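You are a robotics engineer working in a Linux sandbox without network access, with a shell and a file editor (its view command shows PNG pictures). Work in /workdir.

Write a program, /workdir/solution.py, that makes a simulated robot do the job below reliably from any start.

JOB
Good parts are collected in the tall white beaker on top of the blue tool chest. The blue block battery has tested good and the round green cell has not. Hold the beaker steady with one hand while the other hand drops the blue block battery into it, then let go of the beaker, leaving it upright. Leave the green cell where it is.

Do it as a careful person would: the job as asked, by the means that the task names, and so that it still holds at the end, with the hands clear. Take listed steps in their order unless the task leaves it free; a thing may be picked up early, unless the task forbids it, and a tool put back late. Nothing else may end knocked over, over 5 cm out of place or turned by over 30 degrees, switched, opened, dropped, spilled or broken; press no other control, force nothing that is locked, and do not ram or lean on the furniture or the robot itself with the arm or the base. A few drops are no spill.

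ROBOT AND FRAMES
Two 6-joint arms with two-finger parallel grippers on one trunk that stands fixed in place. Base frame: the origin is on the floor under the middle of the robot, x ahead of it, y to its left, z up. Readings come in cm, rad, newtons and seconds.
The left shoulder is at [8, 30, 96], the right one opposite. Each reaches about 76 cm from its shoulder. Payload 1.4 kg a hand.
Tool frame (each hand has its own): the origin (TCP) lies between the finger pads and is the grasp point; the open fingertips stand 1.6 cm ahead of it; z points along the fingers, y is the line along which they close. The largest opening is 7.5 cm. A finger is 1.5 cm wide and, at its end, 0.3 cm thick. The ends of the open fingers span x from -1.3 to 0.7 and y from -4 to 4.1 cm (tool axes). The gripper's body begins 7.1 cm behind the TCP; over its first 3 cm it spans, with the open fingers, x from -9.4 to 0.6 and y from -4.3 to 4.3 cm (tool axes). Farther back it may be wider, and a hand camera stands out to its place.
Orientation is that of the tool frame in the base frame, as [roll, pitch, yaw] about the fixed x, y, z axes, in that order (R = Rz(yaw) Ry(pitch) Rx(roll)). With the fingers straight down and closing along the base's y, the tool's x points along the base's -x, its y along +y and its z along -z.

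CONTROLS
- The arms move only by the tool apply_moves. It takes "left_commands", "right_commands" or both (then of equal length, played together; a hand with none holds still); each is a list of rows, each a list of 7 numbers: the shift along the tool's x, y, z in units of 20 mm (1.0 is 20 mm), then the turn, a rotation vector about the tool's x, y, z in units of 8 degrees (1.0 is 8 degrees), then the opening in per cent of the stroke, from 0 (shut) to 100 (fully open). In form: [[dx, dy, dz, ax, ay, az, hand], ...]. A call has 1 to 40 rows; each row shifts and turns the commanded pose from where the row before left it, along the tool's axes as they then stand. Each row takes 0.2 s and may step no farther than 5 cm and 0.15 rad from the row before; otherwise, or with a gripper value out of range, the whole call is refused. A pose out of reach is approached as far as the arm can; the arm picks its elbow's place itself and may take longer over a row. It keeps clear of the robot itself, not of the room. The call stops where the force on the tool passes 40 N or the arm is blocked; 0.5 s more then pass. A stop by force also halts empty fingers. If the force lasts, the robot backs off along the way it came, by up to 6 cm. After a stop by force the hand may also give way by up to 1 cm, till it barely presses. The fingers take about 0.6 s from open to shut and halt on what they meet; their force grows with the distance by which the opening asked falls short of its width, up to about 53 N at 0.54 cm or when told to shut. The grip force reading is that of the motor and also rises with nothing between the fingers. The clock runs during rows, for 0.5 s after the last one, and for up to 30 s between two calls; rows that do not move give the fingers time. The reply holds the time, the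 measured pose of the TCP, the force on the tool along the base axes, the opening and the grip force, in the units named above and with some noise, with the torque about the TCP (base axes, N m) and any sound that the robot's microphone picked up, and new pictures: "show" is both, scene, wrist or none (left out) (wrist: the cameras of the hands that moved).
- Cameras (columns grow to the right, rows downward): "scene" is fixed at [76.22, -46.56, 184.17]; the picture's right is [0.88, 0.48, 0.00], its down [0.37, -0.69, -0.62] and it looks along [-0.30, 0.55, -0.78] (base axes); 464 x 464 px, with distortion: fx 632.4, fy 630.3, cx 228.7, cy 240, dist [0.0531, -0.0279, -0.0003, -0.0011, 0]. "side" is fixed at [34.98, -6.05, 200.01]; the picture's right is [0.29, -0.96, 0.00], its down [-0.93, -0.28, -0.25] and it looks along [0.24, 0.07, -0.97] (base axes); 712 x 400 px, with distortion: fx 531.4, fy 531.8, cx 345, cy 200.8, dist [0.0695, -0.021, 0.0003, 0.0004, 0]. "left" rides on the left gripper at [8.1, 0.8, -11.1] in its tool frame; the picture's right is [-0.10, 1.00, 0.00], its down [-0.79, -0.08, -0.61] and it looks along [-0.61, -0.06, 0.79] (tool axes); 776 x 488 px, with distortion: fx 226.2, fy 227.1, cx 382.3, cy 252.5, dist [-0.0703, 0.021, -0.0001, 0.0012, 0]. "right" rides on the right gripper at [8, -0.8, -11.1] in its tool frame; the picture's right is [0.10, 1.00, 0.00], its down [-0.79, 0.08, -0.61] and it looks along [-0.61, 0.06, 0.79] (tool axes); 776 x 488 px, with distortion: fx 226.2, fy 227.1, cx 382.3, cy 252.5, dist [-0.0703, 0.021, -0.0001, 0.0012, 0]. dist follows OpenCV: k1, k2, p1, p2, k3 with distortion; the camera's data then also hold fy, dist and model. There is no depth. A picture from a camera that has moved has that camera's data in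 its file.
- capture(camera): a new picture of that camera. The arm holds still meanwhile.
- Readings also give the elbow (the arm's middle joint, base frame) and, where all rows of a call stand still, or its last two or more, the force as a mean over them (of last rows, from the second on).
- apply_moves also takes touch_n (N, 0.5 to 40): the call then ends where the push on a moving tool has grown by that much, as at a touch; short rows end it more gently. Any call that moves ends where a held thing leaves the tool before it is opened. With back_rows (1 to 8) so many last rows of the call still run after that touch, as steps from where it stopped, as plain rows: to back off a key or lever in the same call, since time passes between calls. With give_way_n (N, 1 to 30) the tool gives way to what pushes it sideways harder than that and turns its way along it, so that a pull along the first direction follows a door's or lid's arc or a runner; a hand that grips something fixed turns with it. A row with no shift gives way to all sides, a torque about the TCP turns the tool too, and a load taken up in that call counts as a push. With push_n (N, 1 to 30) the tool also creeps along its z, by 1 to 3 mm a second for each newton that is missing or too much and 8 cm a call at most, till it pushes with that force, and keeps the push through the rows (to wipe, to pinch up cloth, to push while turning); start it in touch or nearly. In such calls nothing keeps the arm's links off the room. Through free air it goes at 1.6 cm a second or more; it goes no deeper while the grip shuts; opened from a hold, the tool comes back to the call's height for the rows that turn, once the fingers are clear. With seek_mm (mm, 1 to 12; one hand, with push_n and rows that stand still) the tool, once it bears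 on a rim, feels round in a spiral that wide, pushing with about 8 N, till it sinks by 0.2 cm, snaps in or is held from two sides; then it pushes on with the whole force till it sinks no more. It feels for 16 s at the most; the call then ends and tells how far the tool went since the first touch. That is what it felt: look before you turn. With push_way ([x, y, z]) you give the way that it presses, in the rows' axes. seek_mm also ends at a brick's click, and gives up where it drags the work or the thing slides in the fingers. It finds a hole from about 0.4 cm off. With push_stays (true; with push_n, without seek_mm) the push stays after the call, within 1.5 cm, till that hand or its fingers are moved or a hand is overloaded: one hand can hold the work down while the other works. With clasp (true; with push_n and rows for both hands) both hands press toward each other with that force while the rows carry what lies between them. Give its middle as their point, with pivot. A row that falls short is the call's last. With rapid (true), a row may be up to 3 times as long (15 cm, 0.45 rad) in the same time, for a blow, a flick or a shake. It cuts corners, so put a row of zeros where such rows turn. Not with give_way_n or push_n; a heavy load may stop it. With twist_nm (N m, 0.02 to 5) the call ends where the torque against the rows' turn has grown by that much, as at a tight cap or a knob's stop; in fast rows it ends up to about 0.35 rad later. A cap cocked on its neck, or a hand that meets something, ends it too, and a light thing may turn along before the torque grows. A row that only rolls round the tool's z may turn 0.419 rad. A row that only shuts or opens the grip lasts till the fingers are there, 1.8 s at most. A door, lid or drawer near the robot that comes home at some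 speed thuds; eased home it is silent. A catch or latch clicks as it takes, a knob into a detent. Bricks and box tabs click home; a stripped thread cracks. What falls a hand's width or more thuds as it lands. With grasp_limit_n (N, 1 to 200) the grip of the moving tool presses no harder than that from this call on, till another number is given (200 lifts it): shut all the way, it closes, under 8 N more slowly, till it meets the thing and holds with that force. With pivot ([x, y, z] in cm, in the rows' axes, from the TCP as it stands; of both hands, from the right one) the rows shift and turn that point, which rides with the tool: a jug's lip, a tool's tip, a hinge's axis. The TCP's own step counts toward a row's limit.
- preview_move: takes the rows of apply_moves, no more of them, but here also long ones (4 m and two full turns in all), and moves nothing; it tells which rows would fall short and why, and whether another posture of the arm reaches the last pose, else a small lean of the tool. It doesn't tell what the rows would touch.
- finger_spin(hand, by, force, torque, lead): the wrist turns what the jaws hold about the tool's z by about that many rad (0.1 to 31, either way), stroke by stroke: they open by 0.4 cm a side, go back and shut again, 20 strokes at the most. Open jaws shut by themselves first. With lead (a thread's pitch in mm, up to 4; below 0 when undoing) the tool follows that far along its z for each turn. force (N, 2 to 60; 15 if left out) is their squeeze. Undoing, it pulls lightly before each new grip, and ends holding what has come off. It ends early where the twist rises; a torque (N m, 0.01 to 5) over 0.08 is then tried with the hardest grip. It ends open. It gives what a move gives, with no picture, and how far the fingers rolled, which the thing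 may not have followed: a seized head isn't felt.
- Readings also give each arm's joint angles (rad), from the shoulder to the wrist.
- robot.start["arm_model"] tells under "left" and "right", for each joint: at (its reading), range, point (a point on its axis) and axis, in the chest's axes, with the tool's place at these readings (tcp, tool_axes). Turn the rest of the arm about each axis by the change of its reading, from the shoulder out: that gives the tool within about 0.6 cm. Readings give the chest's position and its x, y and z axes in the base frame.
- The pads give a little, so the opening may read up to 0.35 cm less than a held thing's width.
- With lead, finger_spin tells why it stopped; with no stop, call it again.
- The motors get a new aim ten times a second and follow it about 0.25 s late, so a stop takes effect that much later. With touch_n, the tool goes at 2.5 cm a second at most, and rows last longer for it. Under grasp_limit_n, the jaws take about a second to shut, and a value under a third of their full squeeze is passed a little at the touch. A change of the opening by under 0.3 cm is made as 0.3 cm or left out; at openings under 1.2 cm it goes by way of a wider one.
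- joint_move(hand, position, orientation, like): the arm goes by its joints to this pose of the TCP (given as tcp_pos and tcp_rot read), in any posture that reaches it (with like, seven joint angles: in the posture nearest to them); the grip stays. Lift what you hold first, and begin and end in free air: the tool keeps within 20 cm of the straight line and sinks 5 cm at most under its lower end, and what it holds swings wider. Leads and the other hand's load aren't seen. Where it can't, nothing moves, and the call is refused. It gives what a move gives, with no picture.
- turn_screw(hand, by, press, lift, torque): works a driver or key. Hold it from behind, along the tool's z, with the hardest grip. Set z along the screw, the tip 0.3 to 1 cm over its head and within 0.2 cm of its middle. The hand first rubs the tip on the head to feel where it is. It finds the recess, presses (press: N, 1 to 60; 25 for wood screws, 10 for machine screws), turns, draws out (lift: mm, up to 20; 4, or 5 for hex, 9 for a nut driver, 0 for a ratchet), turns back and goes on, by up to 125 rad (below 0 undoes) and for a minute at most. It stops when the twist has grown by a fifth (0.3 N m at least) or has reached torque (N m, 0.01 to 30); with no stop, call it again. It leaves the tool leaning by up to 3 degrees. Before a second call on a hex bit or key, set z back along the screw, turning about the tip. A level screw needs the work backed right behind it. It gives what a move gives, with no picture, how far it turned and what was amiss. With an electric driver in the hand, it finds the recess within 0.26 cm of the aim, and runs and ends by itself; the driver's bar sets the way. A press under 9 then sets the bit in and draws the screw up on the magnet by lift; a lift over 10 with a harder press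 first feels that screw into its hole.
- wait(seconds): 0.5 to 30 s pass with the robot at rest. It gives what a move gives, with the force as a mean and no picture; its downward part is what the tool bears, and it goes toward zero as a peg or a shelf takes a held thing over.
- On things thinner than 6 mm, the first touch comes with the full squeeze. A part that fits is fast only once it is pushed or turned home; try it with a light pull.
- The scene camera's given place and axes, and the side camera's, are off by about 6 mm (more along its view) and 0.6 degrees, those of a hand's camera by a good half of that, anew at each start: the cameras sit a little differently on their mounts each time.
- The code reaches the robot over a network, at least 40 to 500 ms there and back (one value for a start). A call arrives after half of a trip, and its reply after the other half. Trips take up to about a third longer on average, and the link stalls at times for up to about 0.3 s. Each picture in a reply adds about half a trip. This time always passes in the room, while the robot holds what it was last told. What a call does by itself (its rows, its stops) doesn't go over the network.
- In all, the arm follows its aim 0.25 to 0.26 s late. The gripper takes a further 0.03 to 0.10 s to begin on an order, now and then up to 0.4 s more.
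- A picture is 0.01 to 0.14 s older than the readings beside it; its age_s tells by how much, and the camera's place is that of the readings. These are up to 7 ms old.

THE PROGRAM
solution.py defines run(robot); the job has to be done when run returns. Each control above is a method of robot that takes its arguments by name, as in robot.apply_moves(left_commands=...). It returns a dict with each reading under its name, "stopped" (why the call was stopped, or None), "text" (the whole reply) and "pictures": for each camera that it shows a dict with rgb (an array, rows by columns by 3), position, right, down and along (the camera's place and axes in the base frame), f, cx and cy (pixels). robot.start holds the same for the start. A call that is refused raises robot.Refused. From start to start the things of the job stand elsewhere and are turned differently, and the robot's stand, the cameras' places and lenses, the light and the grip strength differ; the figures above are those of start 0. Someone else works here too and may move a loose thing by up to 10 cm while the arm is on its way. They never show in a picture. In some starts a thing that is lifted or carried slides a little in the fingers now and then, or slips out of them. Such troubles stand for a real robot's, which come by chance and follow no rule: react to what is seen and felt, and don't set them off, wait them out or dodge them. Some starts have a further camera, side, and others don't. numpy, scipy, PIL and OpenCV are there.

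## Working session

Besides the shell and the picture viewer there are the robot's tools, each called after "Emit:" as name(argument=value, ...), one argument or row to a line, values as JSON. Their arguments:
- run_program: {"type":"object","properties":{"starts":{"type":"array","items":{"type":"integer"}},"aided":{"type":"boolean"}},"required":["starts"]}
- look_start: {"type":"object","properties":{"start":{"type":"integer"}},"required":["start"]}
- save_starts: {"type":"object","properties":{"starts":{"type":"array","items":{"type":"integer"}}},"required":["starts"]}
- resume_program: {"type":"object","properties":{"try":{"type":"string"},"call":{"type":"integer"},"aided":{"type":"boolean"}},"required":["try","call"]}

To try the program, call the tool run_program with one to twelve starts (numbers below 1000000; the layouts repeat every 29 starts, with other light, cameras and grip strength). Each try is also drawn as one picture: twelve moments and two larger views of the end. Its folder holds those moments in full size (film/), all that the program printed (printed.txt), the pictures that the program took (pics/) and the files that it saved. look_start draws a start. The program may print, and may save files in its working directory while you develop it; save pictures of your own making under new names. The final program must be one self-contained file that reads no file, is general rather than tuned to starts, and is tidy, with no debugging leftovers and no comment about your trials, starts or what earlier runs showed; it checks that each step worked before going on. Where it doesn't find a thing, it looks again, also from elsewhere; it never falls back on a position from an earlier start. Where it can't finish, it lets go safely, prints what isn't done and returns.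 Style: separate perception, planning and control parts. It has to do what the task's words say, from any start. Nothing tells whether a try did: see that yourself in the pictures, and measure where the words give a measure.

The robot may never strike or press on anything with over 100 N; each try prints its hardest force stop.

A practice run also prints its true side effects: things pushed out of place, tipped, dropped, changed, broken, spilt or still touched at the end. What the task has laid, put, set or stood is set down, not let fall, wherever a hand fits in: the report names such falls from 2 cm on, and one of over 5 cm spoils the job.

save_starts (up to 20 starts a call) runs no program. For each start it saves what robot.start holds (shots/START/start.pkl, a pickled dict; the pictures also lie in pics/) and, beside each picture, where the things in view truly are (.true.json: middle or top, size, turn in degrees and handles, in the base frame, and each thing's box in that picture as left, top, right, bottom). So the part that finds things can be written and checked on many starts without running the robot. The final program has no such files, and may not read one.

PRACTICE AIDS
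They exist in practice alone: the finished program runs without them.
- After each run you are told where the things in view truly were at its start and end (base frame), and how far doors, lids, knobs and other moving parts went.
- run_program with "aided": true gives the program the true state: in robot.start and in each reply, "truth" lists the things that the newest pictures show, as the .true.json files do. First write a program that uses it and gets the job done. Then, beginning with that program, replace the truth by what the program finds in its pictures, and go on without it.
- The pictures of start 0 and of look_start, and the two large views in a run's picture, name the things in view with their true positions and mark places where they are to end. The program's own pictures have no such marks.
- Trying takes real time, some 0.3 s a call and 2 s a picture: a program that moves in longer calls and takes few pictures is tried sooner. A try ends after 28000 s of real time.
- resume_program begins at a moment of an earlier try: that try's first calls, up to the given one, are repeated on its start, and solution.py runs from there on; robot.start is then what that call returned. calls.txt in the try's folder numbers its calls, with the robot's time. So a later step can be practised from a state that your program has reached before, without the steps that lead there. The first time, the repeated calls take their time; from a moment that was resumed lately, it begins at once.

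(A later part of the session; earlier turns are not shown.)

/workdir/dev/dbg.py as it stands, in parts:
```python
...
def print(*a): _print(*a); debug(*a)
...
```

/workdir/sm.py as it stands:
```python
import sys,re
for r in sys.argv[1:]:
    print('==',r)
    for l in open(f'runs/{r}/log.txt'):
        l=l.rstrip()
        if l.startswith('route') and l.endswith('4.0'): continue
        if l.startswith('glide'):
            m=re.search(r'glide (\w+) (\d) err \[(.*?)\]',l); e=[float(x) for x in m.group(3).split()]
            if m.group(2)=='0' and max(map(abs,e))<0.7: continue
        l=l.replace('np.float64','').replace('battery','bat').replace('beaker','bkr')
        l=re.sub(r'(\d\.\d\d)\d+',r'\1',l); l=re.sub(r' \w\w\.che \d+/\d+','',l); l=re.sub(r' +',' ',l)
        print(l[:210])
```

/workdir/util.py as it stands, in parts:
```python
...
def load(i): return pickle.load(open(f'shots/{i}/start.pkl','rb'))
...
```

Emit:
run_program(
  starts=[0,1,2,3,4,6,7,8,11,12,13,14],
  aided=true,
)

```text
start 0: the program ran to its end; ended at 149 s after 82 calls; force stops 0; side effects: none; picture: runs/019_start0/film.png
truly, at the start (base frame, cm): block battery middle [65.2, -7.9, 98.4], turned -64.0 degrees; water beaker middle [61.7, 3.1, 102.5], turned 5.0 degrees; rechargeable cell middle [60.0, 14.9, 96.7], turned -90.0 degrees; top tool chest drawer middle [66.1, 5.0, 87.2], slid to 0.0 (shut 0.0, open 37.5); second tool chest drawer middle [66.1, 5.0, 77.9], slid to 0.0 (shut 0.0, open 37.5); third tool chest drawer middle [66.1, 5.0, 68.5], slid to 0.0 (shut 0.0, open 37.5)
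truly, at the end (base frame, cm): block battery middle [61.6, 4.5, 97.3], turned -15.0 degrees; water beaker middle [62.1, 3.3, 102.5], turned 3.0 degrees; rechargeable cell middle [60.0, 14.9, 96.7], turned -90.0 degrees
truly, parts that move: top tool chest drawer slides from 0 (shut) to 375 (open) mm: 0 at the start, 0 to 0 on the way, 0 at the end; second tool chest drawer slides from 0 (shut) to 375 (open) mm: 0 at the start, 0 to 0 on the way, 0 at the end; third tool chest drawer slides from 0 (shut) to 375 (open) mm: 0 at the start, 0 to 0 on the way, 0 at the end; fourth tool chest drawer slides from 0 (shut) to 375 (open) mm: 0 at the start, 0 to 0 on the way, 0 at the end
Setback: practice slip.
Done: the battery is in the beaker, which stands upright and free.

start 1: the program ran to its end; ended at 154 s after 88 calls; force stops 0; side effects: none; picture: runs/019_start1/film.png
truly, at the start (base frame, cm): block battery middle [58.2, -14.2, 98.4], turned 57.0 degrees; water beaker middle [61.3, -2.1, 102.5], turned -54.0 degrees; rechargeable cell middle [60.0, 10.5, 96.7], turned -90.0 degrees; top tool chest drawer middle [66.1, 10.0, 87.2], slid to 0.0 (shut 0.0, open 37.5); second tool chest drawer middle [66.1, 10.0, 77.9], slid to 0.0 (shut 0.0, open 37.5); third tool chest drawer middle [66.1, 10.0, 68.5], slid to 0.0 (shut 0.0, open 37.5); fourth tool chest drawer middle [66.1, 10.0, 59.2], slid to 0.0 (shut 0.0, open 37.5)
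truly, at the end (base frame, cm): block battery middle [61.9, -2.1, 98.8], turned 64.0 degrees; water beaker middle [62.4, -3.3, 102.5], turned -44.0 degrees; rechargeable cell middle [60.0, 10.5, 96.7], turned -90.0 degrees
truly, parts that move: top tool chest drawer slides from 0 (shut) to 375 (open) mm: 0 at the start, 0 to 0 on the way, 0 at the end; second tool chest drawer slides from 0 (shut) to 375 (open) mm: 0 at the start, 0 to 0 on the way, 0 at the end; third tool chest drawer slides from 0 (shut) to 375 (open) mm: 0 at the start, 0 to 0 on the way, 0 at the end; fourth tool chest drawer slides from 0 (shut) to 375 (open) mm: 0 at the start, 0 to 0 on the way, 0 at the end
Setback: practice slip.
Done: the battery is in the beaker, which stands upright and free.

start 2: the program ran to its end; ended at 145 s after 57 calls; force stops 0; side effects: none; picture: runs/019_start2/film.png
truly, at the start (base frame, cm): block battery middle [61.7, -14.3, 98.4], turned -154.0 degrees; water beaker middle [61.6, -0.6, 102.5], turned 70.0 degrees; rechargeable cell middle [60.0, 11.0, 96.7], turned -90.0 degrees; top tool chest drawer middle [66.1, 10.0, 87.2], slid to -0.0 (shut 0.0, open 37.5); second tool chest drawer middle [66.1, 10.0, 77.9], slid to 0.0 (shut 0.0, open 37.5); third tool chest drawer middle [66.1, 10.0, 68.5], slid to 0.0 (shut 0.0, open 37.5); fourth tool chest drawer middle [66.1, 10.0, 59.2], slid to 0.0 (shut 0.0, open 37.5)
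truly, at the end (base frame, cm): block battery middle [75.0, -10.6, 96.9], turned 11.0 degrees; water beaker middle [61.9, -0.5, 102.5], turned 71.0 degrees; rechargeable cell middle [60.0, 11.0, 96.7], turned -90.0 degrees; top tool chest drawer middle [66.1, 10.0, 87.2], slid to -0.0 (shut 0.0, open 37.5)
truly, parts that move: top tool chest drawer slides from 0 (shut) to 375 (open) mm: -0 at the start, -0 to -0 on the way, -0 at the end; second tool chest drawer slides from 0 (shut) to 375 (open) mm: 0 at the start, 0 to 0 on the way, 0 at the end; third tool chest drawer slides from 0 (shut) to 375 (open) mm: 0 at the start, 0 to 0 on the way, 0 at the end; fourth tool chest drawer slides from 0 (shut) to 375 (open) mm: 0 at the start, 0 to 0 on the way, 0 at the end
Setback: practice slip.
Setback: the things stand out of the hands' reach.
Setback: the things stand out of the hands' reach.
Not done: the battery isn't in the beaker (the things stand out of the hands' reach).

start 3: the program ran to its end; ended at 154 s after 57 calls; force stops 0; side effects: none; picture: runs/019_start3/film.png
truly, at the start (base frame, cm): block battery middle [57.6, -24.1, 98.4], turned 104.0 degrees; water beaker middle [58.4, -15.4, 102.5], turned -172.0 degrees; rechargeable cell middle [60.0, 5.5, 96.7], turned -90.0 degrees; top tool chest drawer middle [66.1, 5.0, 87.2], slid to 0.0 (shut 0.0, open 37.5); second tool chest drawer middle [66.1, 5.0, 77.9], slid to 0.0 (shut 0.0, open 37.5); third tool chest drawer middle [66.1, 5.0, 68.5], slid to 0.0 (shut 0.0, open 37.5)
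truly, at the end (base frame, cm): block battery middle [56.7, -25.1, 96.9], turned 97.0 degrees; water beaker middle [59.6, -15.9, 102.5], turned -160.0 degrees; rechargeable cell middle [60.0, 5.5, 96.7], turned -90.0 degrees
truly, parts that move: top tool chest drawer slides from 0 (shut) to 375 (open) mm: 0 at the start, 0 to 0 on the way, 0 at the end; second tool chest drawer slides from 0 (shut) to 375 (open) mm: 0 at the start, 0 to 0 on the way, 0 at the end; third tool chest drawer slides from 0 (shut) to 375 (open) mm: 0 at the start, 0 to 0 on the way, 0 at the end
Setback: practice slip.
Setback: the things stand out of the hands' reach.
Setback: the things stand out of the hands' reach.
Not done: the battery isn't in the beaker (the things stand out of the hands' reach).

start 4: the program ran to its end; ended at 199 s after 71 calls; force stops 0; side effects: none; picture: runs/019_start4/film.png
truly, at the start (base frame, cm): block battery middle [65.0, -13.1, 98.4], turned 29.0 degrees; water beaker middle [60.4, -4.7, 102.5], turned -82.0 degrees; rechargeable cell middle [60.0, 10.3, 96.7], turned -90.0 degrees; top tool chest drawer middle [66.1, 10.0, 87.2], slid to 0.0 (shut 0.0, open 37.5); second tool chest drawer middle [66.1, 10.0, 77.9], slid to 0.0 (shut 0.0, open 37.5); third tool chest drawer middle [66.1, 10.0, 68.5], slid to 0.0 (shut 0.0, open 37.5); fourth tool chest drawer middle [66.1, 10.0, 59.2], slid to 0.0 (shut 0.0, open 37.5)
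truly, at the end (base frame, cm): block battery middle [73.2, -17.2, 96.9], turned 9.0 degrees; water beaker middle [60.8, -5.2, 102.5], turned -79.0 degrees; rechargeable cell middle [60.0, 10.3, 96.7], turned -90.0 degrees
truly, parts that move: top tool chest drawer slides from 0 (shut) to 375 (open) mm: 0 at the start, 0 to 0 on the way, 0 at the end; second tool chest drawer slides from 0 (shut) to 375 (open) mm: 0 at the start, 0 to 0 on the way, 0 at the end; third tool chest drawer slides from 0 (shut) to 375 (open) mm: 0 at the start, 0 to 0 on the way, 0 at the end; fourth tool chest drawer slides from 0 (shut) to 375 (open) mm: 0 at the start, 0 to 0 on the way, 0 at the end
Setback: practice slip.
Setback: the things don't stand as they did.
Setback: the things stand out of the hands' reach.
Setback: the things stand out of the hands' reach.
Not done: the battery isn't in the beaker (the things stand out of the hands' reach).

start 6: the program ran to its end; ended at 160 s after 80 calls; force stops 0; side effects: none; picture: runs/019_start6/film.png
truly, at the start (base frame, cm): block battery middle [68.5, -27.0, 98.4], turned -171.0 degrees; water beaker middle [61.4, -8.6, 102.5], turned -2.0 degrees; rechargeable cell middle [60.0, 13.6, 96.7], turned -90.0 degrees; top tool chest drawer middle [66.1, 5.0, 87.2], slid to 0.0 (shut 0.0, open 37.5); second tool chest drawer middle [66.1, 5.0, 77.9], slid to 0.0 (shut 0.0, open 37.5); third tool chest drawer middle [66.1, 5.0, 68.5], slid to 0.0 (shut 0.0, open 37.5)
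truly, at the end (base frame, cm): block battery middle [61.5, -7.9, 97.3], turned -134.0 degrees; water beaker middle [62.0, -9.2, 102.5], turned 8.0 degrees; rechargeable cell middle [60.0, 13.6, 96.7], turned -90.0 degrees
truly, parts that move: top tool chest drawer slides from 0 (shut) to 375 (open) mm: 0 at the start, 0 to 0 on the way, 0 at the end; second tool chest drawer slides from 0 (shut) to 375 (open) mm: 0 at the start, 0 to 0 on the way, 0 at the end; third tool chest drawer slides from 0 (shut) to 375 (open) mm: 0 at the start, 0 to 0 on the way, 0 at the end
Setback: practice slip.
Done: the battery is in the beaker, which stands upright and free.

start 7: the program ran to its end; ended at 236 s after 108 calls; force stops 0; side effects: none; picture: runs/019_start7/film.png
truly, at the start (base frame, cm): block battery middle [58.8, -8.7, 98.4], turned -153.0 degrees; water beaker middle [52.0, 2.0, 102.5], turned 5.0 degrees; rechargeable cell middle [50.0, 21.8, 96.7], turned -90.0 degrees; top tool chest drawer middle [56.1, 15.0, 87.2], slid to 0.0 (shut 0.0, open 37.5); second tool chest drawer middle [56.1, 15.0, 77.9], slid to 0.0 (shut 0.0, open 37.5); third tool chest drawer middle [56.1, 15.0, 68.5], slid to 0.0 (shut 0.0, open 37.5); fourth tool chest drawer middle [56.1, 15.0, 59.2], slid to 0.0 (shut 0.0, open 37.5); console top shell middle [73.0, 24.8, 97.9], turned -87.0 degrees; disc drive middle [75.9, -8.0, 98.0], turned -95.0 degrees
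truly, at the end (base frame, cm): block battery middle [52.8, -2.7, 97.3], turned -14.0 degrees; water beaker middle [52.9, -3.7, 102.5], turned 6.0 degrees; rechargeable cell middle [50.0, 21.8, 96.7], turned -90.0 degrees; top tool chest drawer middle [56.1, 15.0, 87.2], slid to 0.0 (shut 0.0, open 37.5); console top shell middle [73.0, 24.8, 97.9], turned -87.0 degrees
truly, parts that move: top tool chest drawer slides from 0 (shut) to 375 (open) mm: 0 at the start, 0 to 0 on the way, 0 at the end; second tool chest drawer slides from 0 (shut) to 375 (open) mm: 0 at the start, 0 to 0 on the way, 0 at the end; third tool chest drawer slides from 0 (shut) to 375 (open) mm: 0 at the start, 0 to 0 on the way, 0 at the end; fourth tool chest drawer slides from 0 (shut) to 375 (open) mm: 0 at the start, 0 to 0 on the way, 0 at the end
Setback: the things don't stand as they did.
Setback: practice slip.
Done: the battery is in the beaker, which stands upright and free.

start 8: the program ran to its end; ended at 193 s after 96 calls; force stops 0; side effects: none; picture: runs/019_start8/film.png
truly, at the start (base frame, cm): block battery middle [69.0, -14.2, 98.4], turned 113.0 degrees; water beaker middle [54.4, -3.2, 102.5], turned 46.0 degrees; rechargeable cell middle [55.0, 16.1, 96.7], turned -90.0 degrees; top tool chest drawer middle [61.1, 10.0, 87.2], slid to 0.0 (shut 0.0, open 37.5); second tool chest drawer middle [61.1, 10.0, 77.9], slid to 0.0 (shut 0.0, open 37.5); third tool chest drawer middle [61.1, 10.0, 68.5], slid to 0.0 (shut 0.0, open 37.5)
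truly, at the end (base frame, cm): block battery middle [55.9, -3.3, 97.7], turned -173.0 degrees; water beaker middle [54.8, -3.5, 102.5], turned 47.0 degrees; rechargeable cell middle [55.0, 16.1, 96.7], turned -90.0 degrees; top tool chest drawer middle [61.1, 10.0, 87.2], slid to 0.0 (shut 0.0, open 37.5)
truly, parts that move: top tool chest drawer slides from 0 (shut) to 375 (open) mm: 0 at the start, 0 to 0 on the way, 0 at the end; second tool chest drawer slides from 0 (shut) to 375 (open) mm: 0 at the start, 0 to 0 on the way, 0 at the end; third tool chest drawer slides from 0 (shut) to 375 (open) mm: 0 at the start, 0 to 0 on the way, 0 at the end
Setback: practice slip.
Setback: a move was stopped: stopped in row 9 (right hand): the held thing left the tool; the commanded pose is now the measured one.
Done: the battery is in the beaker, which stands upright and free.

start 11: the program ran to its end; ended at 146 s after 57 calls; force stops 0; side effects: none; picture: runs/019_start11/film.png
truly, at the start (base frame, cm): block battery middle [55.7, -13.4, 98.4], turned 174.0 degrees; water beaker middle [58.9, -2.8, 102.5], turned 47.0 degrees; rechargeable cell middle [60.0, 8.8, 96.7], turned -90.0 degrees; top tool chest drawer middle [66.1, 5.0, 87.2], slid to 0.0 (shut 0.0, open 37.5); second tool chest drawer middle [66.1, 5.0, 77.9], slid to 0.0 (shut 0.0, open 37.5); third tool chest drawer middle [66.1, 5.0, 68.5], slid to 0.0 (shut 0.0, open 37.5)
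truly, at the end (base frame, cm): block battery middle [75.3, -9.7, 96.9], turned -153.0 degrees; water beaker middle [59.3, -3.0, 102.5], turned 48.0 degrees; rechargeable cell middle [60.0, 8.8, 96.7], turned -90.0 degrees
truly, parts that move: top tool chest drawer slides from 0 (shut) to 375 (open) mm: 0 at the start, 0 to 0 on the way, 0 at the end; second tool chest drawer slides from 0 (shut) to 375 (open) mm: 0 at the start, 0 to 0 on the way, 0 at the end; third tool chest drawer slides from 0 (shut) to 375 (open) mm: 0 at the start, 0 to 0 on the way, 0 at the end
Setback: practice slip.
Setback: the things stand out of the hands' reach.
Setback: the things stand out of the hands' reach.
Not done: the battery isn't in the beaker (the things stand out of the hands' reach).

start 12: the program ran to its end; ended at 130 s after 67 calls; force stops 0; side effects: none; picture: runs/019_start12/film.png
truly, at the start (base frame, cm): block battery middle [57.1, -10.6, 98.4], turned 28.0 degrees; water beaker middle [49.7, 9.1, 102.5], turned -77.0 degrees; rechargeable cell middle [50.0, 26.1, 96.7], turned -90.0 degrees; top tool chest drawer middle [56.1, 15.0, 87.2], slid to 0.0 (shut 0.0, open 37.5); second tool chest drawer middle [56.1, 15.0, 77.9], slid to 0.0 (shut 0.0, open 37.5); third tool chest drawer middle [56.1, 15.0, 68.5], slid to 0.0 (shut 0.0, open 37.5); fourth tool chest drawer middle [56.1, 15.0, 59.2], slid to 0.0 (shut 0.0, open 37.5); console top shell middle [73.0, 29.1, 97.9], turned -87.0 degrees; disc drive middle [75.9, -8.0, 98.0], turned -95.0 degrees
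truly, at the end (base frame, cm): block battery middle [54.8, 2.3, 98.8], turned 56.0 degrees; water beaker middle [54.1, 1.2, 102.5], turned -71.0 degrees; rechargeable cell middle [50.0, 26.1, 96.7], turned -90.0 degrees; top tool chest drawer middle [56.1, 15.0, 87.2], slid to 0.0 (shut 0.0, open 37.5); console top shell middle [73.0, 29.1, 97.9], turned -87.0 degrees
truly, parts that move: top tool chest drawer slides from 0 (shut) to 375 (open) mm: 0 at the start, 0 to 0 on the way, 0 at the end; second tool chest drawer slides from 0 (shut) to 375 (open) mm: 0 at the start, 0 to 0 on the way, 0 at the end; third tool chest drawer slides from 0 (shut) to 375 (open) mm: 0 at the start, 0 to 0 on the way, 0 at the end; fourth tool chest drawer slides from 0 (shut) to 375 (open) mm: 0 at the start, 0 to 0 on the way, 0 at the end
Setback: the things don't stand as they did.
Setback: practice slip.
Done: the battery is in the beaker, which stands upright and free.

start 13: the program ran to its end; ended at 227 s after 96 calls; force stops 0; side effects: none; picture: runs/019_start13/film.png
truly, at the start (base frame, cm): block battery middle [62.9, -10.9, 98.4], turned 150.0 degrees; water beaker middle [63.0, -2.9, 102.5], turned -90.0 degrees; rechargeable cell middle [60.0, 12.1, 96.7], turned -90.0 degrees; top tool chest drawer middle [66.1, 5.0, 87.2], slid to 0.0 (shut 0.0, open 37.5); second tool chest drawer middle [66.1, 5.0, 77.9], slid to 0.0 (shut 0.0, open 37.5); third tool chest drawer middle [66.1, 5.0, 68.5], slid to 0.0 (shut 0.0, open 37.5)
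truly, at the end (base frame, cm): block battery middle [63.4, -1.8, 97.3], turned 77.0 degrees; water beaker middle [63.3, -2.4, 102.5], turned -84.0 degrees; rechargeable cell middle [60.0, 12.1, 96.7], turned -90.0 degrees
truly, parts that move: top tool chest drawer slides from 0 (shut) to 375 (open) mm: 0 at the start, 0 to 0 on the way, 0 at the end; second tool chest drawer slides from 0 (shut) to 375 (open) mm: 0 at the start, 0 to 0 on the way, 0 at the end; third tool chest drawer slides from 0 (shut) to 375 (open) mm: 0 at the start, 0 to 0 on the way, 0 at the end; fourth tool chest drawer slides from 0 (shut) to 375 (open) mm: 0 at the start, 0 to 0 on the way, 0 at the end
Setback: practice slip.
Done: the battery is in the beaker, which stands upright and free.

start 14: the program ran to its end; ended at 159 s after 81 calls; force stops 0; side effects: none; picture: runs/019_start14/film.png
truly, at the start (base frame, cm): block battery middle [60.4, -7.3, 98.4], turned -22.0 degrees; water beaker middle [69.4, 5.0, 102.5], turned 13.0 degrees; rechargeable cell middle [62.3, 25.0, 96.7], turned -90.0 degrees; top tool chest drawer middle [71.1, 10.0, 87.2], slid to 0.0 (shut 0.0, open 37.5); second tool chest drawer middle [71.1, 10.0, 77.9], slid to 0.0 (shut 0.0, open 37.5); third tool chest drawer middle [71.1, 10.0, 68.5], slid to 0.0 (shut 0.0, open 37.5)
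truly, at the end (base frame, cm): block battery middle [70.4, 6.0, 97.3], turned 24.0 degrees; water beaker middle [70.7, 4.7, 102.5], turned 23.0 degrees; rechargeable cell middle [62.3, 25.0, 96.7], turned -90.0 degrees
truly, parts that move: top tool chest drawer slides from 0 (shut) to 375 (open) mm: 0 at the start, 0 to 0 on the way, 0 at the end; second tool chest drawer slides from 0 (shut) to 375 (open) mm: 0 at the start, 0 to 0 on the way, 0 at the end; third tool chest drawer slides from 0 (shut) to 375 (open) mm: 0 at the start, 0 to 0 on the way, 0 at the end
Setback: practice slip.
Done: the battery is in the beaker, which stands upright and free.
```

```bash
cd /workdir && for s in 2 3 4 11 8; do python3 sm.py 019_start$s | sed -n '/==/p;/bat width/,$p' | cut -c1-220; done
```

```text
== 019_start2
bat width 1.68 tilt 54.99 cost 0.02
t=68 heard: thud
FAKE SLIP at [ 59.7 -8.98 117.31] width 0.0
Setback: practice slip.
t=74 look all seen batbeache: bea [60.96 -0.71] bat [ 74.51 -10.69] 101 1.7 sc.bea 54/63 sc.bat 32/32 si.bea 46/57 si.bat 24/32 ri.bea 36/59 ri.bat 32/32 TRUE bat [75.0, -10.6, 96.9] y11 t90 bkr [61.8, -0.7, 10
held plan None
t=96 look all seen batbeache: bea [61.13 -0.44] bat [ 74.44 -10.63] 101 1.7 sc.bea 69/70 sc.bat 32/32 si.bea 62/68 si.bat 24/32 le.bea 57/59 le.bat 0/0 ri.bea 56/62 ri.bat 31/32 TRUE bat [75.0, -10.6, 96.9] y11
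None
Setback: the things stand out of the hands' reach.
t=122 look all seen batbeache: bea [61.11 -0.44] bat [ 74.42 -10.63] 101 1.7 sc.bea 69/70 sc.bat 32/32 si.bea 62/68 si.bat 24/32 le.bea 59/62 le.bat 0/0 ri.bea 58/62 ri.bat 32/32 TRUE bat [75.0, -10.6, 96.9] y1
None
Setback: the things stand out of the hands' reach.
Not done: the bat isn't in the bkr (the things stand out of the hands' reach).
== 019_start3
bat width 2.57 tilt 59.99 cost 1.92
route right 2 2.5
t=77 heard: thud
FAKE SLIP at [ 55.48 -24.18 114.2 ] width 0.0
Setback: practice slip.
t=85 look all seen batbeache: bea [ 59.04 -15.87] bat [ 55.84 -25.11] 5 1.7 sc.bea 50/57 sc.bat 0/0 si.bea 33/41 si.bat 15/15 ri.bea 43/58 ri.bat 15/23 TRUE bat [56.7, -25.1, 96.9] y97 t90 bkr [59.5, -16.0, 102
held plan None
t=110 look all seen batbeache: bea [ 59.16 -15.84] bat [ 55.82 -25.15] 4 1.7 sc.bea 64/65 sc.bat 0/0 si.bea 58/64 si.bat 14/14 le.bea 60/64 le.bat 8/8 ri.bea 54/62 ri.bat 10/23 TRUE bat [56.7, -25.1, 96.9] y97 
None
Setback: the things stand out of the hands' reach.
t=133 look all seen batbeache: bea [ 59.15 -15.84] bat [ 55.81 -25.17] 4 1.7 sc.bea 65/66 sc.bat 0/0 si.bea 58/64 si.bat 14/14 le.bea 58/64 le.bat 8/8 ri.bea 53/62 ri.bat 10/23 TRUE bat [56.7, -25.1, 96.9] y97 
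None
Setback: the things stand out of the hands' reach.
Not done: the bat isn't in the bkr (the things stand out of the hands' reach).
== 019_start4
bat width 1.68 tilt 59.99 cost 6.13
glide right 0 err [-0.13 0.12 -1.4 ] trim [-0.02 0.11 -0.1 ] [0.1, 0.5, -2.2]
FAKE SLIP at [ 63.74 -17.18 111.67] width 0.0
Setback: practice slip.
t=88 look all seen batbeache: bea [60.53 -4.72] bat [ 66.44 -18.97] 100 1.7 sc.bea 30/39 sc.bat 0/0 si.bea 56/60 si.bat 32/32 ri.bea 41/57 ri.bat 32/32 TRUE bat [66.4, -19.6, 96.9] y10 t90 bkr [60.7, -5.1, 102.
held plan ((4.71), array([0., 0., 0.]))
t=100 look right bat seen batbeache: bea [60.54 -4.7 ] bat [ 66.45 -18.94] 100 1.7 sc.bea 50/62 sc.bat 0/0 si.bea 56/60 si.bat 32/32 ri.bea 20/48 ri.bat 28/32 TRUE bat [66.4, -19.6, 96.9] y10 t90 bkr [60.7, -5.
t=106 look right bat seen batbeache: bea [60.53 -4.72] bat [ 73.2 -16.55] 100 1.7 sc.bea 49/62 sc.bat 0/0 si.bea 54/60 si.bat 32/32 ri.bea 18/40 ri.bat 29/32 TRUE bat [73.2, -17.2, 96.9] y9 t90 bkr [60.7, -5.1,
Setback: the things don't stand as they did.
t=121 look all seen batbeache: bea [60.5 -4.74] bat [ 73.21 -16.55] 101 1.7 sc.bea 29/41 sc.bat 0/0 si.bea 44/60 si.bat 32/32 ri.bea 41/58 ri.bat 32/32 TRUE bat [73.2, -17.2, 96.9] y9 t90 bkr [60.7, -5.1, 102.6
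held plan None
glide left 0 err [ 0.19 0.11 -0.76] trim [ 0.05 0.11 -0.23] [0.7, 0.1, -2.1]
t=143 look all seen batbeache: bea [60.72 -4.82] bat [ 73.21 -16.54] 100 1.7 sc.bea 46/46 sc.bat 0/0 si.bea 64/70 si.bat 32/32 le.bea 65/68 le.bat 0/0 ri.bea 60/62 ri.bat 32/32 TRUE bat [73.2, -17.2, 96.9] y9 t
None
Setback: the things stand out of the hands' reach.
t=171 look all seen batbeache: bea [60.72 -4.82] bat [ 73.22 -16.55] 101 1.7 sc.bea 45/45 sc.bat 0/0 si.bea 64/70 si.bat 32/32 le.bea 68/68 le.bat 0/0 ri.bea 59/62 ri.bat 32/32 TRUE bat [73.2, -17.2, 96.9] y9 t
None
Setback: the things stand out of the hands' reach.
Not done: the bat isn't in the bkr (the things stand out of the hands' reach).
== 019_start11
bat width 1.68 tilt 65.0 cost 0.07
t=72 heard: thud, thud
FAKE SLIP at [ 63.81 -11.52 115.41] width 0.0
Setback: practice slip.
t=80 look all seen batbeache: bea [59.74 -2.88] bat [76.06 -9.22] 117 1.7 sc.bea 11/11 sc.bat 0/0 si.bea 56/58 si.bat 32/32 ri.bea 44/58 ri.bat 30/32 TRUE bat [75.3, -9.7, 96.9] y-153 t90 bkr [59.1, -3.1, 102.6
held plan None
t=97 look all seen batbeache: bea [59.91 -2.74] bat [76.07 -9.2 ] 117 1.7 sc.bea 5/5 sc.bat 21/22 si.bea 69/70 si.bat 32/32 le.bea 54/57 le.bat 7/7 ri.bea 59/60 ri.bat 31/32 TRUE bat [75.3, -9.7, 96.9] y-153 t9
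None
Setback: the things stand out of the hands' reach.
t=122 look all seen batbeache: bea [59.92 -2.73] bat [76.07 -9.2 ] 117 1.7 sc.bea 10/10 sc.bat 22/23 si.bea 69/70 si.bat 32/32 le.bea 53/57 le.bat 7/7 ri.bea 58/60 ri.bat 30/32 TRUE bat [75.3, -9.7, 96.9] y-153
None
Setback: the things stand out of the hands' reach.
Not done: the bat isn't in the bkr (the things stand out of the hands' reach).
== 019_start8
bat width 2.6 tilt 54.99 cost 2.16
glide right 0 err [-0.12 -0.28 -0.82] trim [-0.04 0.04 -0.22] [-8.9, -2.3, -4.9]
t=70 heard: thud
FAKE SLIP at [ 55.57 -9.47 118. ] width 0.0
Setback: practice slip.
t=76 look all seen batbeache: bea [54.12 -3.41] bat [ 66.77 -13.49] 116 1.7 sc.bea 20/24 sc.bat 0/0 si.bea 59/62 si.bat 32/32 ri.bea 53/55 ri.bat 31/32 TRUE bat [66.9, -13.1, 96.9] y25 t90 bkr [54.6, -3.2, 102.
held plan ((2.80), array([0., 0., 0.]))
t=87 look right bat seen batbeache: bea [54.14 -3.4 ] bat [ 66.77 -13.46] 115 1.7 sc.bea 20/24 sc.bat 0/0 si.bea 60/62 si.bat 0/0 ri.bea 27/30 ri.bat 31/32 TRUE bat [66.9, -13.1, 96.9] y25 t90 bkr [54.6, -3.2, 
t=94 look right bat seen batbeache: bea [54.16 -3.41] bat [ 66.79 -13.5 ] 115 1.7 sc.bea 19/24 sc.bat 0/0 si.bea 59/62 si.bat 0/0 ri.bea 20/26 ri.bat 31/32 TRUE bat [66.9, -13.1, 96.9] y25 t90 bkr [54.6, -3.2, 
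bat width 4.75 tilt 50.0 cost 2.23
Setback: a move was stopped: stopped in row 9 (right hand): the held thing left the tool; the commanded pose is now the measured one.
t=119 look all seen batbeache: bea [54.23 -3.47] bat [ 68.23 -12.91] 5 2.55 sc.bea 19/24 sc.bat 13/15 si.bea 58/62 si.bat 18/32 ri.bea 54/57 ri.bat 26/32 TRUE bat [68.8, -12.9, 97.3] y-177 t90 bkr [54.6, -3.3, 
held plan ((3.98), array([0., 0., 0.]))
t=135 look right bat seen batbeache: bea [54.26 -3.48] bat [ 68.19 -13.11] 4 2.55 sc.bea 21/25 sc.bat 13/13 si.bea 58/62 si.bat 0/0 ri.bea 18/26 ri.bat 26/32 TRUE bat [68.8, -12.9, 97.3] y-177 t90 bkr [54.7, -3
t=141 look right bat seen batbeache: bea [54.27 -3.49] bat [ 68.16 -13.17] 5 2.55 sc.bea 21/25 sc.bat 12/13 si.bea 56/62 si.bat 0/0 ri.bea 13/21 ri.bat 26/32 TRUE bat [68.8, -12.9, 97.3] y-177 t90 bkr [54.7, -3
bat width 1.68 tilt 50.0 cost 3.40
t=159 look right bkr seen beache: bea [54.26 -3.42] sc.bea 19/26 si.bea 28/29 TRUE bat [51.9, -5.3, 120.3] y15 t66 bkr [54.7, -3.4, 102.6] y47 t2
t=165 look right bkr seen beache: bea [54.23 -3.4 ] sc.bea 19/26 si.bea 24/24 ri.bea 22/22 TRUE bat [55.0, -4.4, 114.1] y13 t67 bkr [54.7, -3.4, 102.6] y47 t2
t=170 look right bkr seen beache: bea [54.28 -3.47] sc.bea 18/24 si.bea 29/32 ri.bea 27/30 TRUE bat [55.6, -3.8, 110.4] y13 t66 bkr [54.7, -3.4, 102.6] y47 t2
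room in mouth 1.76 cost 1.82 tilt 90.0
t=175 heard: thud
t=192 look all seen beache: bea [54.4 -3.63] sc.bea 33/34 si.bea 69/70 le.bea 61/62 ri.bea 53/58 TRUE bat [55.9, -3.3, 97.7] y-173 t90 bkr [54.8, -3.5, 102.5] y47 t0
Done: the bat is in the bkr, which stands upright and free.
```

```bash
cd /workdir && for s in 0 1 6 7 12 13 14; do python3 sm.py 019_start$s | grep -E "==|bat width|SLIP|look all|held plan|^\(" | sed -E 's/ (sc|si|le|ri)\.(bea|bat) [0-9]+\/[0-9]+//g' | cut -c1-200; done
```

```text
== 019_start0
t=13 look all seen batbeache: bea [61.75 2.75] bat [65.25 -8.24] 113 4.45 TRUE bat [65.2, -7.9, 98.4] y-64
('left', (5.12), 'relay', None, 'shift', array([0., 0., 0.]))
held plan ((3.05), array([0., 0., 0.]))
bat width 2.59 tilt 50.0 cost 1.94
FAKE SLIP at [ 58.8 -4.82 117.05] width 0.0
t=77 look all seen batbeache: bea [61.41 3.04] bat [57.28 -7.6 ] 48 1.7 TRUE bat [57.3, -7.6, 96.9] y-42 t90 bkr [61.7, 3.3, 102.6] 
held plan ((1.77), array([0., 0., 0.]))
bat width 2.56 tilt 54.99 cost 0.69
t=148 look all seen beache: bea [61.79 3.22] TRUE bat [61.6, 4.5, 97.3] y-15 t90 bkr [62.1, 3.3, 102.5] y3 t0
== 019_start1
t=13 look all seen batbeache: bea [61.71 -1.99] bat [ 58.68 -14.18] 54 4.45 TRUE bat [58.2, -14.2, 98.4] y
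('left', (3.94), 'relay', None, 'shift', array([0., 0., 0.]))
held plan ((0.79), array([0., 0., 0.]))
bat width 1.68 tilt 50.0 cost 0.23
FAKE SLIP at [ 58.19 -14.79 100.49] width 1.68
t=85 look all seen batbeache: bea [62.27 -2.91] bat [ 59.34 -14.76] 52 4.45 TRUE bat [58.9, -14.9, 98.4] y52 t0 bkr [62.1, -3.1, 102
held plan ((0.66), array([0., 0., 0.]))
bat width 1.68 tilt 50.0 cost 0.19
t=154 look all seen beache: bea [62.73 -3.19] TRUE bat [61.9, -2.1, 98.8] y64 t0 bkr [62.4, -3.3, 102.5] y-44 t0
== 019_start6
t=13 look all seen batbeache: bea [61.87 -8.54] bat [ 69.09 -26.88] 2 4.45 TRUE bat [68.5, -27.0, 98.4] y-
('left', (7.19), 'relay', None, 'shift', array([0., 0., 0.]))
held plan ((2.90), array([0., 0., 0.]))
bat width 1.69 tilt 50.0 cost 1.64
FAKE SLIP at [ 64.86 -23.31 108.85] width 0.0
t=81 look all seen batbeache: bea [62.3 -8.94] bat [ 69.05 -18.25] 52 4.45 TRUE bat [68.5, -18.2, 98.4] y-128 t0 bkr [61.9, -8.8, 10
held plan ((6.97), array([0., 0., 0.]))
bat width 1.68 tilt 70.0 cost 5.85
t=159 look all seen beache: bea [62.43 -9.36] TRUE bat [61.5, -7.9, 97.3] y-134 t90 bkr [62.0, -9.2, 102.5] y8 t0
== 019_start7
t=13 look all seen batbeache: bea [51.41 1.78] bat [58.26 -8.88] 25 4.45 TRUE bat [58.8, -8.7, 98.4] y-153 t
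('left', (0.67), 'relay', None, 'shift', array([0., 0., 0.]))
t=40 look all seen batbeache: bea [51.92 -4.2 ] bat [58.04 -8.67] 27 4.45 TRUE bat [58.8, -8.7, 98.4] y-153 
('left', (12.08), 'relay', None, 'shift', array([-2.06, 3.66, 0. ]))
held plan ((12.06), array([-2.05, 3.67, 0. ]))
bat width 1.7 tilt 45.0 cost 1.77
FAKE SLIP at [ 55.89 -10.72 110.08] width 0.0
t=150 look all seen batbeache: bea [50.13 -0.73] bat [59.52 -6.18] 101 1.7 TRUE bat [60.2, -6.4, 96.9] y10 t90 bkr [50.9, -0.5, 102.
held plan ((8.24), array([0., 0., 0.]))
bat width 2.57 tilt 59.99 cost 7.46
t=235 look all seen beache: bea [52.26 -3.78] TRUE bat [52.8, -2.7, 97.3] y-14 t90 bkr [52.9, -3.7, 102.5] y6 t0
== 019_start12
t=14 look all seen batbeache: bea [49.34 9.23] bat [ 56.76 -10.52] 35 4.45 TRUE bat [57.1, -10.6, 98.4] y2
('left', (0.67), 'relay', None, 'shift', array([0., 0., 0.]))
t=36 look all seen batbeache: bea [53.58 1.81] bat [ 56.6 -10.5] 33 4.45 TRUE bat [57.1, -10.6, 98.4] y28 
('left', (1.25), 'relay', None, 'shift', array([0., 0., 0.]))
held plan ((0.51), array([0., 0., 0.]))
bat width 1.67 tilt 45.0 cost 0.20
FAKE SLIP at [ 51.95 -0.66 116.44] width 0.0
t=110 look all seen beache: bea [53.47 1.22] TRUE bat [54.9, 2.3, 98.8] y56 t0 bkr [54.2, 1.2, 102.5] y-72 t0
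t=129 look all seen beache: bea [53.46 1.24] TRUE bat [54.8, 2.3, 98.8] y56 t0 bkr [54.1, 1.2, 102.5] y-71 t0
== 019_start13
t=14 look all seen batbeache: bea [63.5 -3.01] bat [ 63.45 -10.82] 153 4.45 TRUE bat [62.9, -10.9, 98.4] y
('left', (12.83), 'relay', None, 'shift', array([0., 0., 0.]))
held plan ((12.32), array([0.4 , 4.18, 0. ]))
bat width 1.66 tilt 59.99 cost 1.51
FAKE SLIP at [ 60.16 -7. 118.2 ] width 0.0
t=111 look all seen batbeache: bea [64.36 0.48] bat [64.08 -7.48] 111 1.7 TRUE bat [63.2, -7.2, 96.9] y22 t90 bkr [63.8, 0.8, 102.6]
held plan ((12.48), array([1.34, 2.11, 0. ]))
bat width 4.75 tilt 59.99 cost 2.19
t=225 look all seen beache: bea [64.07 -2.75] TRUE bat [63.4, -1.8, 97.3] y77 t90 bkr [63.3, -2.4, 102.5] y-84 t0
== 019_start14
t=13 look all seen batbeache: bea [69.93 5.14] bat [60.93 -7.18] 157 4.45 TRUE bat [60.4, -7.3, 98.4] y-22
('left', (10.43), 'relay', None, 'shift', array([0., 0., 0.]))
held plan ((2.82), array([0., 0., 0.]))
bat width 1.68 tilt 59.99 cost 0.17
FAKE SLIP at [ 66.49 0.48 119.04] width 0.0
t=83 look all seen batbeache: bea [70.25 4.98] bat [ 68.18 -20.79] 132 2.55 TRUE bat [67.5, -20.7, 97.3] y-142 t90 bkr [70.2, 5.0, 1
held plan ((6.81), array([0., 0., 0.]))
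bat width 4.72 tilt 70.0 cost 4.43
t=158 look all seen beache: bea [71.03 4.84] TRUE bat [70.4, 6.0, 97.3] y24 t90 bkr [70.7, 4.7, 102.5] y23 t0
```

```bash
cd /workdir && python3 - <<'E'
import pickle,numpy as np
s=pickle.load(open('shots/0/start.pkl','rb'))
print(np.array(s['arm_model']['right']['range']))
E
sed -n '/FAKE/,$p' runs/019_start8/log.txt | cut -c1-150 | head -20; cat lib.py | head -60; cat t19.py
```

```text
[[-2.58309  3.01942]
 [-1.53589  2.05949]
 [ 0.       0.     ]
 [ 0.03491  3.05433]
 [-1.53589  1.53589]
 [ 0.03491  3.10669]
 [-2.05949  2.05949]]
FAKE SLIP at [ 55.57  -9.47 118.  ] width 0.0
Setback: practice slip.
route right 1 4.0
t=76 look all  seen batbeache: bea [54.12 -3.41] bat [ 66.77 -13.49] 116 1.7 sc.che 38/58 sc.bea 20/24 sc.bat 0/0 si.che 68/71 si.bea 59/62 si.bat 32/
held plan (np.float64(2.8075158032583065), array([0., 0., 0.]))
route right 1 4.0
t=87 look right battery seen batbeache: bea [54.14 -3.4 ] bat [ 66.77 -13.46] 115 1.7 sc.che 38/58 sc.bea 20/24 sc.bat 0/0 si.che 53/56 si.bea 60/62 s
route right 1 4.0
t=94 look right battery seen batbeache: bea [54.16 -3.41] bat [ 66.79 -13.5 ] 115 1.7 sc.che 38/58 sc.bea 19/24 sc.bat 0/0 si.che 53/56 si.bea 59/62 s
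glide right 0 err [0.11 0.21 0.22] trim [0. 0. 0.] [-6.8, -2.6, -1.5]
battery width 4.75 tilt 50.0 cost 2.231403208014532
glide right 0 err [-0.35  0.25 -0.56] trim [-0.07 -0.13 -0.13] [8.6, 2.1, 1.3]
route right 2 4.0
Setback: a move was stopped: stopped in row 9 (right hand): the held thing left the tool; the commanded pose is now the measured one.
route right 1 4.0
t=119 look all  seen batbeache: bea [54.23 -3.47] bat [ 68.23 -12.91] 5 2.55 sc.che 38/58 sc.bea 19/24 sc.bat 13/15 si.che 68/71 si.bea 58/62 si.bat 1
held plan (np.float64(3.980120724736117), array([0., 0., 0.]))
route right 1 4.0
t=135 look right battery seen batbeache: bea [54.26 -3.48] bat [ 68.19 -13.11] 4 2.55 sc.che 38/58 sc.bea 21/25 sc.bat 13/13 si.che 58/61 si.bea 58/62
route right 2 4.0
import os; os.environ['OMP_NUM_THREADS']='1'; os.environ['OPENBLAS_NUM_THREADS']='1'
from util import *
import time,sys
cv2.setNumThreads(1)
exec(compile(''.join(open(f).read() for f in sorted(glob.glob('dev/p[0-3]*.py'))),'parts','exec'))
np.set_printoptions(precision=2,suppress=True,linewidth=220)
def tthings(th):
    d=th['top tool chest drawer']; a=-np.array(d['axis']); a/=np.linalg.norm(a); h=np.array(d['handles'][0])+a*26.1; b=th['block battery']
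    return Chest(np.r_[h[:2],azimuth(a)]),Beaker(np.r_[th['water beaker']['centre'][:2],0]),Battery(np.r_[b['centre'][:2],b['yaw']*DEG])
def arms_of(st): return {s:Arm(s,st['arm_model'][s],st['chest position']) for s in SIDES}
def postures_of(st): return {s:(np.delete(st[s+'_joint angles'],2),st[s+'_gripper_width']) for s in SIDES}
def rel(C,p): return C.local(foot(p))[:2]
def draw(view,rgb,pose,things,s=1):
    im=cv2.resize((255*(rgb/255.)**.75).astype(np.uint8),None,fx=s,fy=s,interpolation=cv2.INTER_CUBIC)
    for t,col in zip(things,[(255,255,0),(255,0,0),(0,255,0)]):
        if t is None: continue
        o=t.outline(t.place,pose[0]); px,n,sh=view.trace(o,pose); sh=sh&view.clear(pose[0],o.points,[x for x in things if x and x is not t and not isinstance(t,Beaker)])
        for p,nn in zip(px[sh],n[sh]):
            p=(p+.5)*s-.5; cv2.line(im,tuple(np.rint(p).astype(int)),tuple(np.rint(p+nn*2).astype(int)),col,1)
    return im
# planner under moved things: every layout, beaker or battery moved at random by up to 10 cm
from t13 import *
rng=np.random.default_rng(int(sys.argv[2]))
for i in eval(sys.argv[1]):
    for what in ('beaker','battery'):
        S=scene_of(i)
        for _ in range(200):
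            th=getattr(S,what); d=rng.uniform(4,10); p=th.place+d*heading(rng.uniform(0,2*np.pi)); l=S.chest.local(foot(p))
            r=FOOT_RADIUS if what=='beaker' else 1.6; o=S.battery if what=='beaker' else S.beaker
            if (np.abs(l[:2])<MAT_HALF-r-.5).all() and l[0]<STORED_FROM-r+2 and apart(p,o.place)>6.5 and apart(p,S.cell)>r+3: break
        setattr(S,what,replace(th,place=p)); print(what[:3],p[:2].round(0),'sep %.1f'%apart(S.beaker.place,S.battery.place),end=' '); show(i,S)
```

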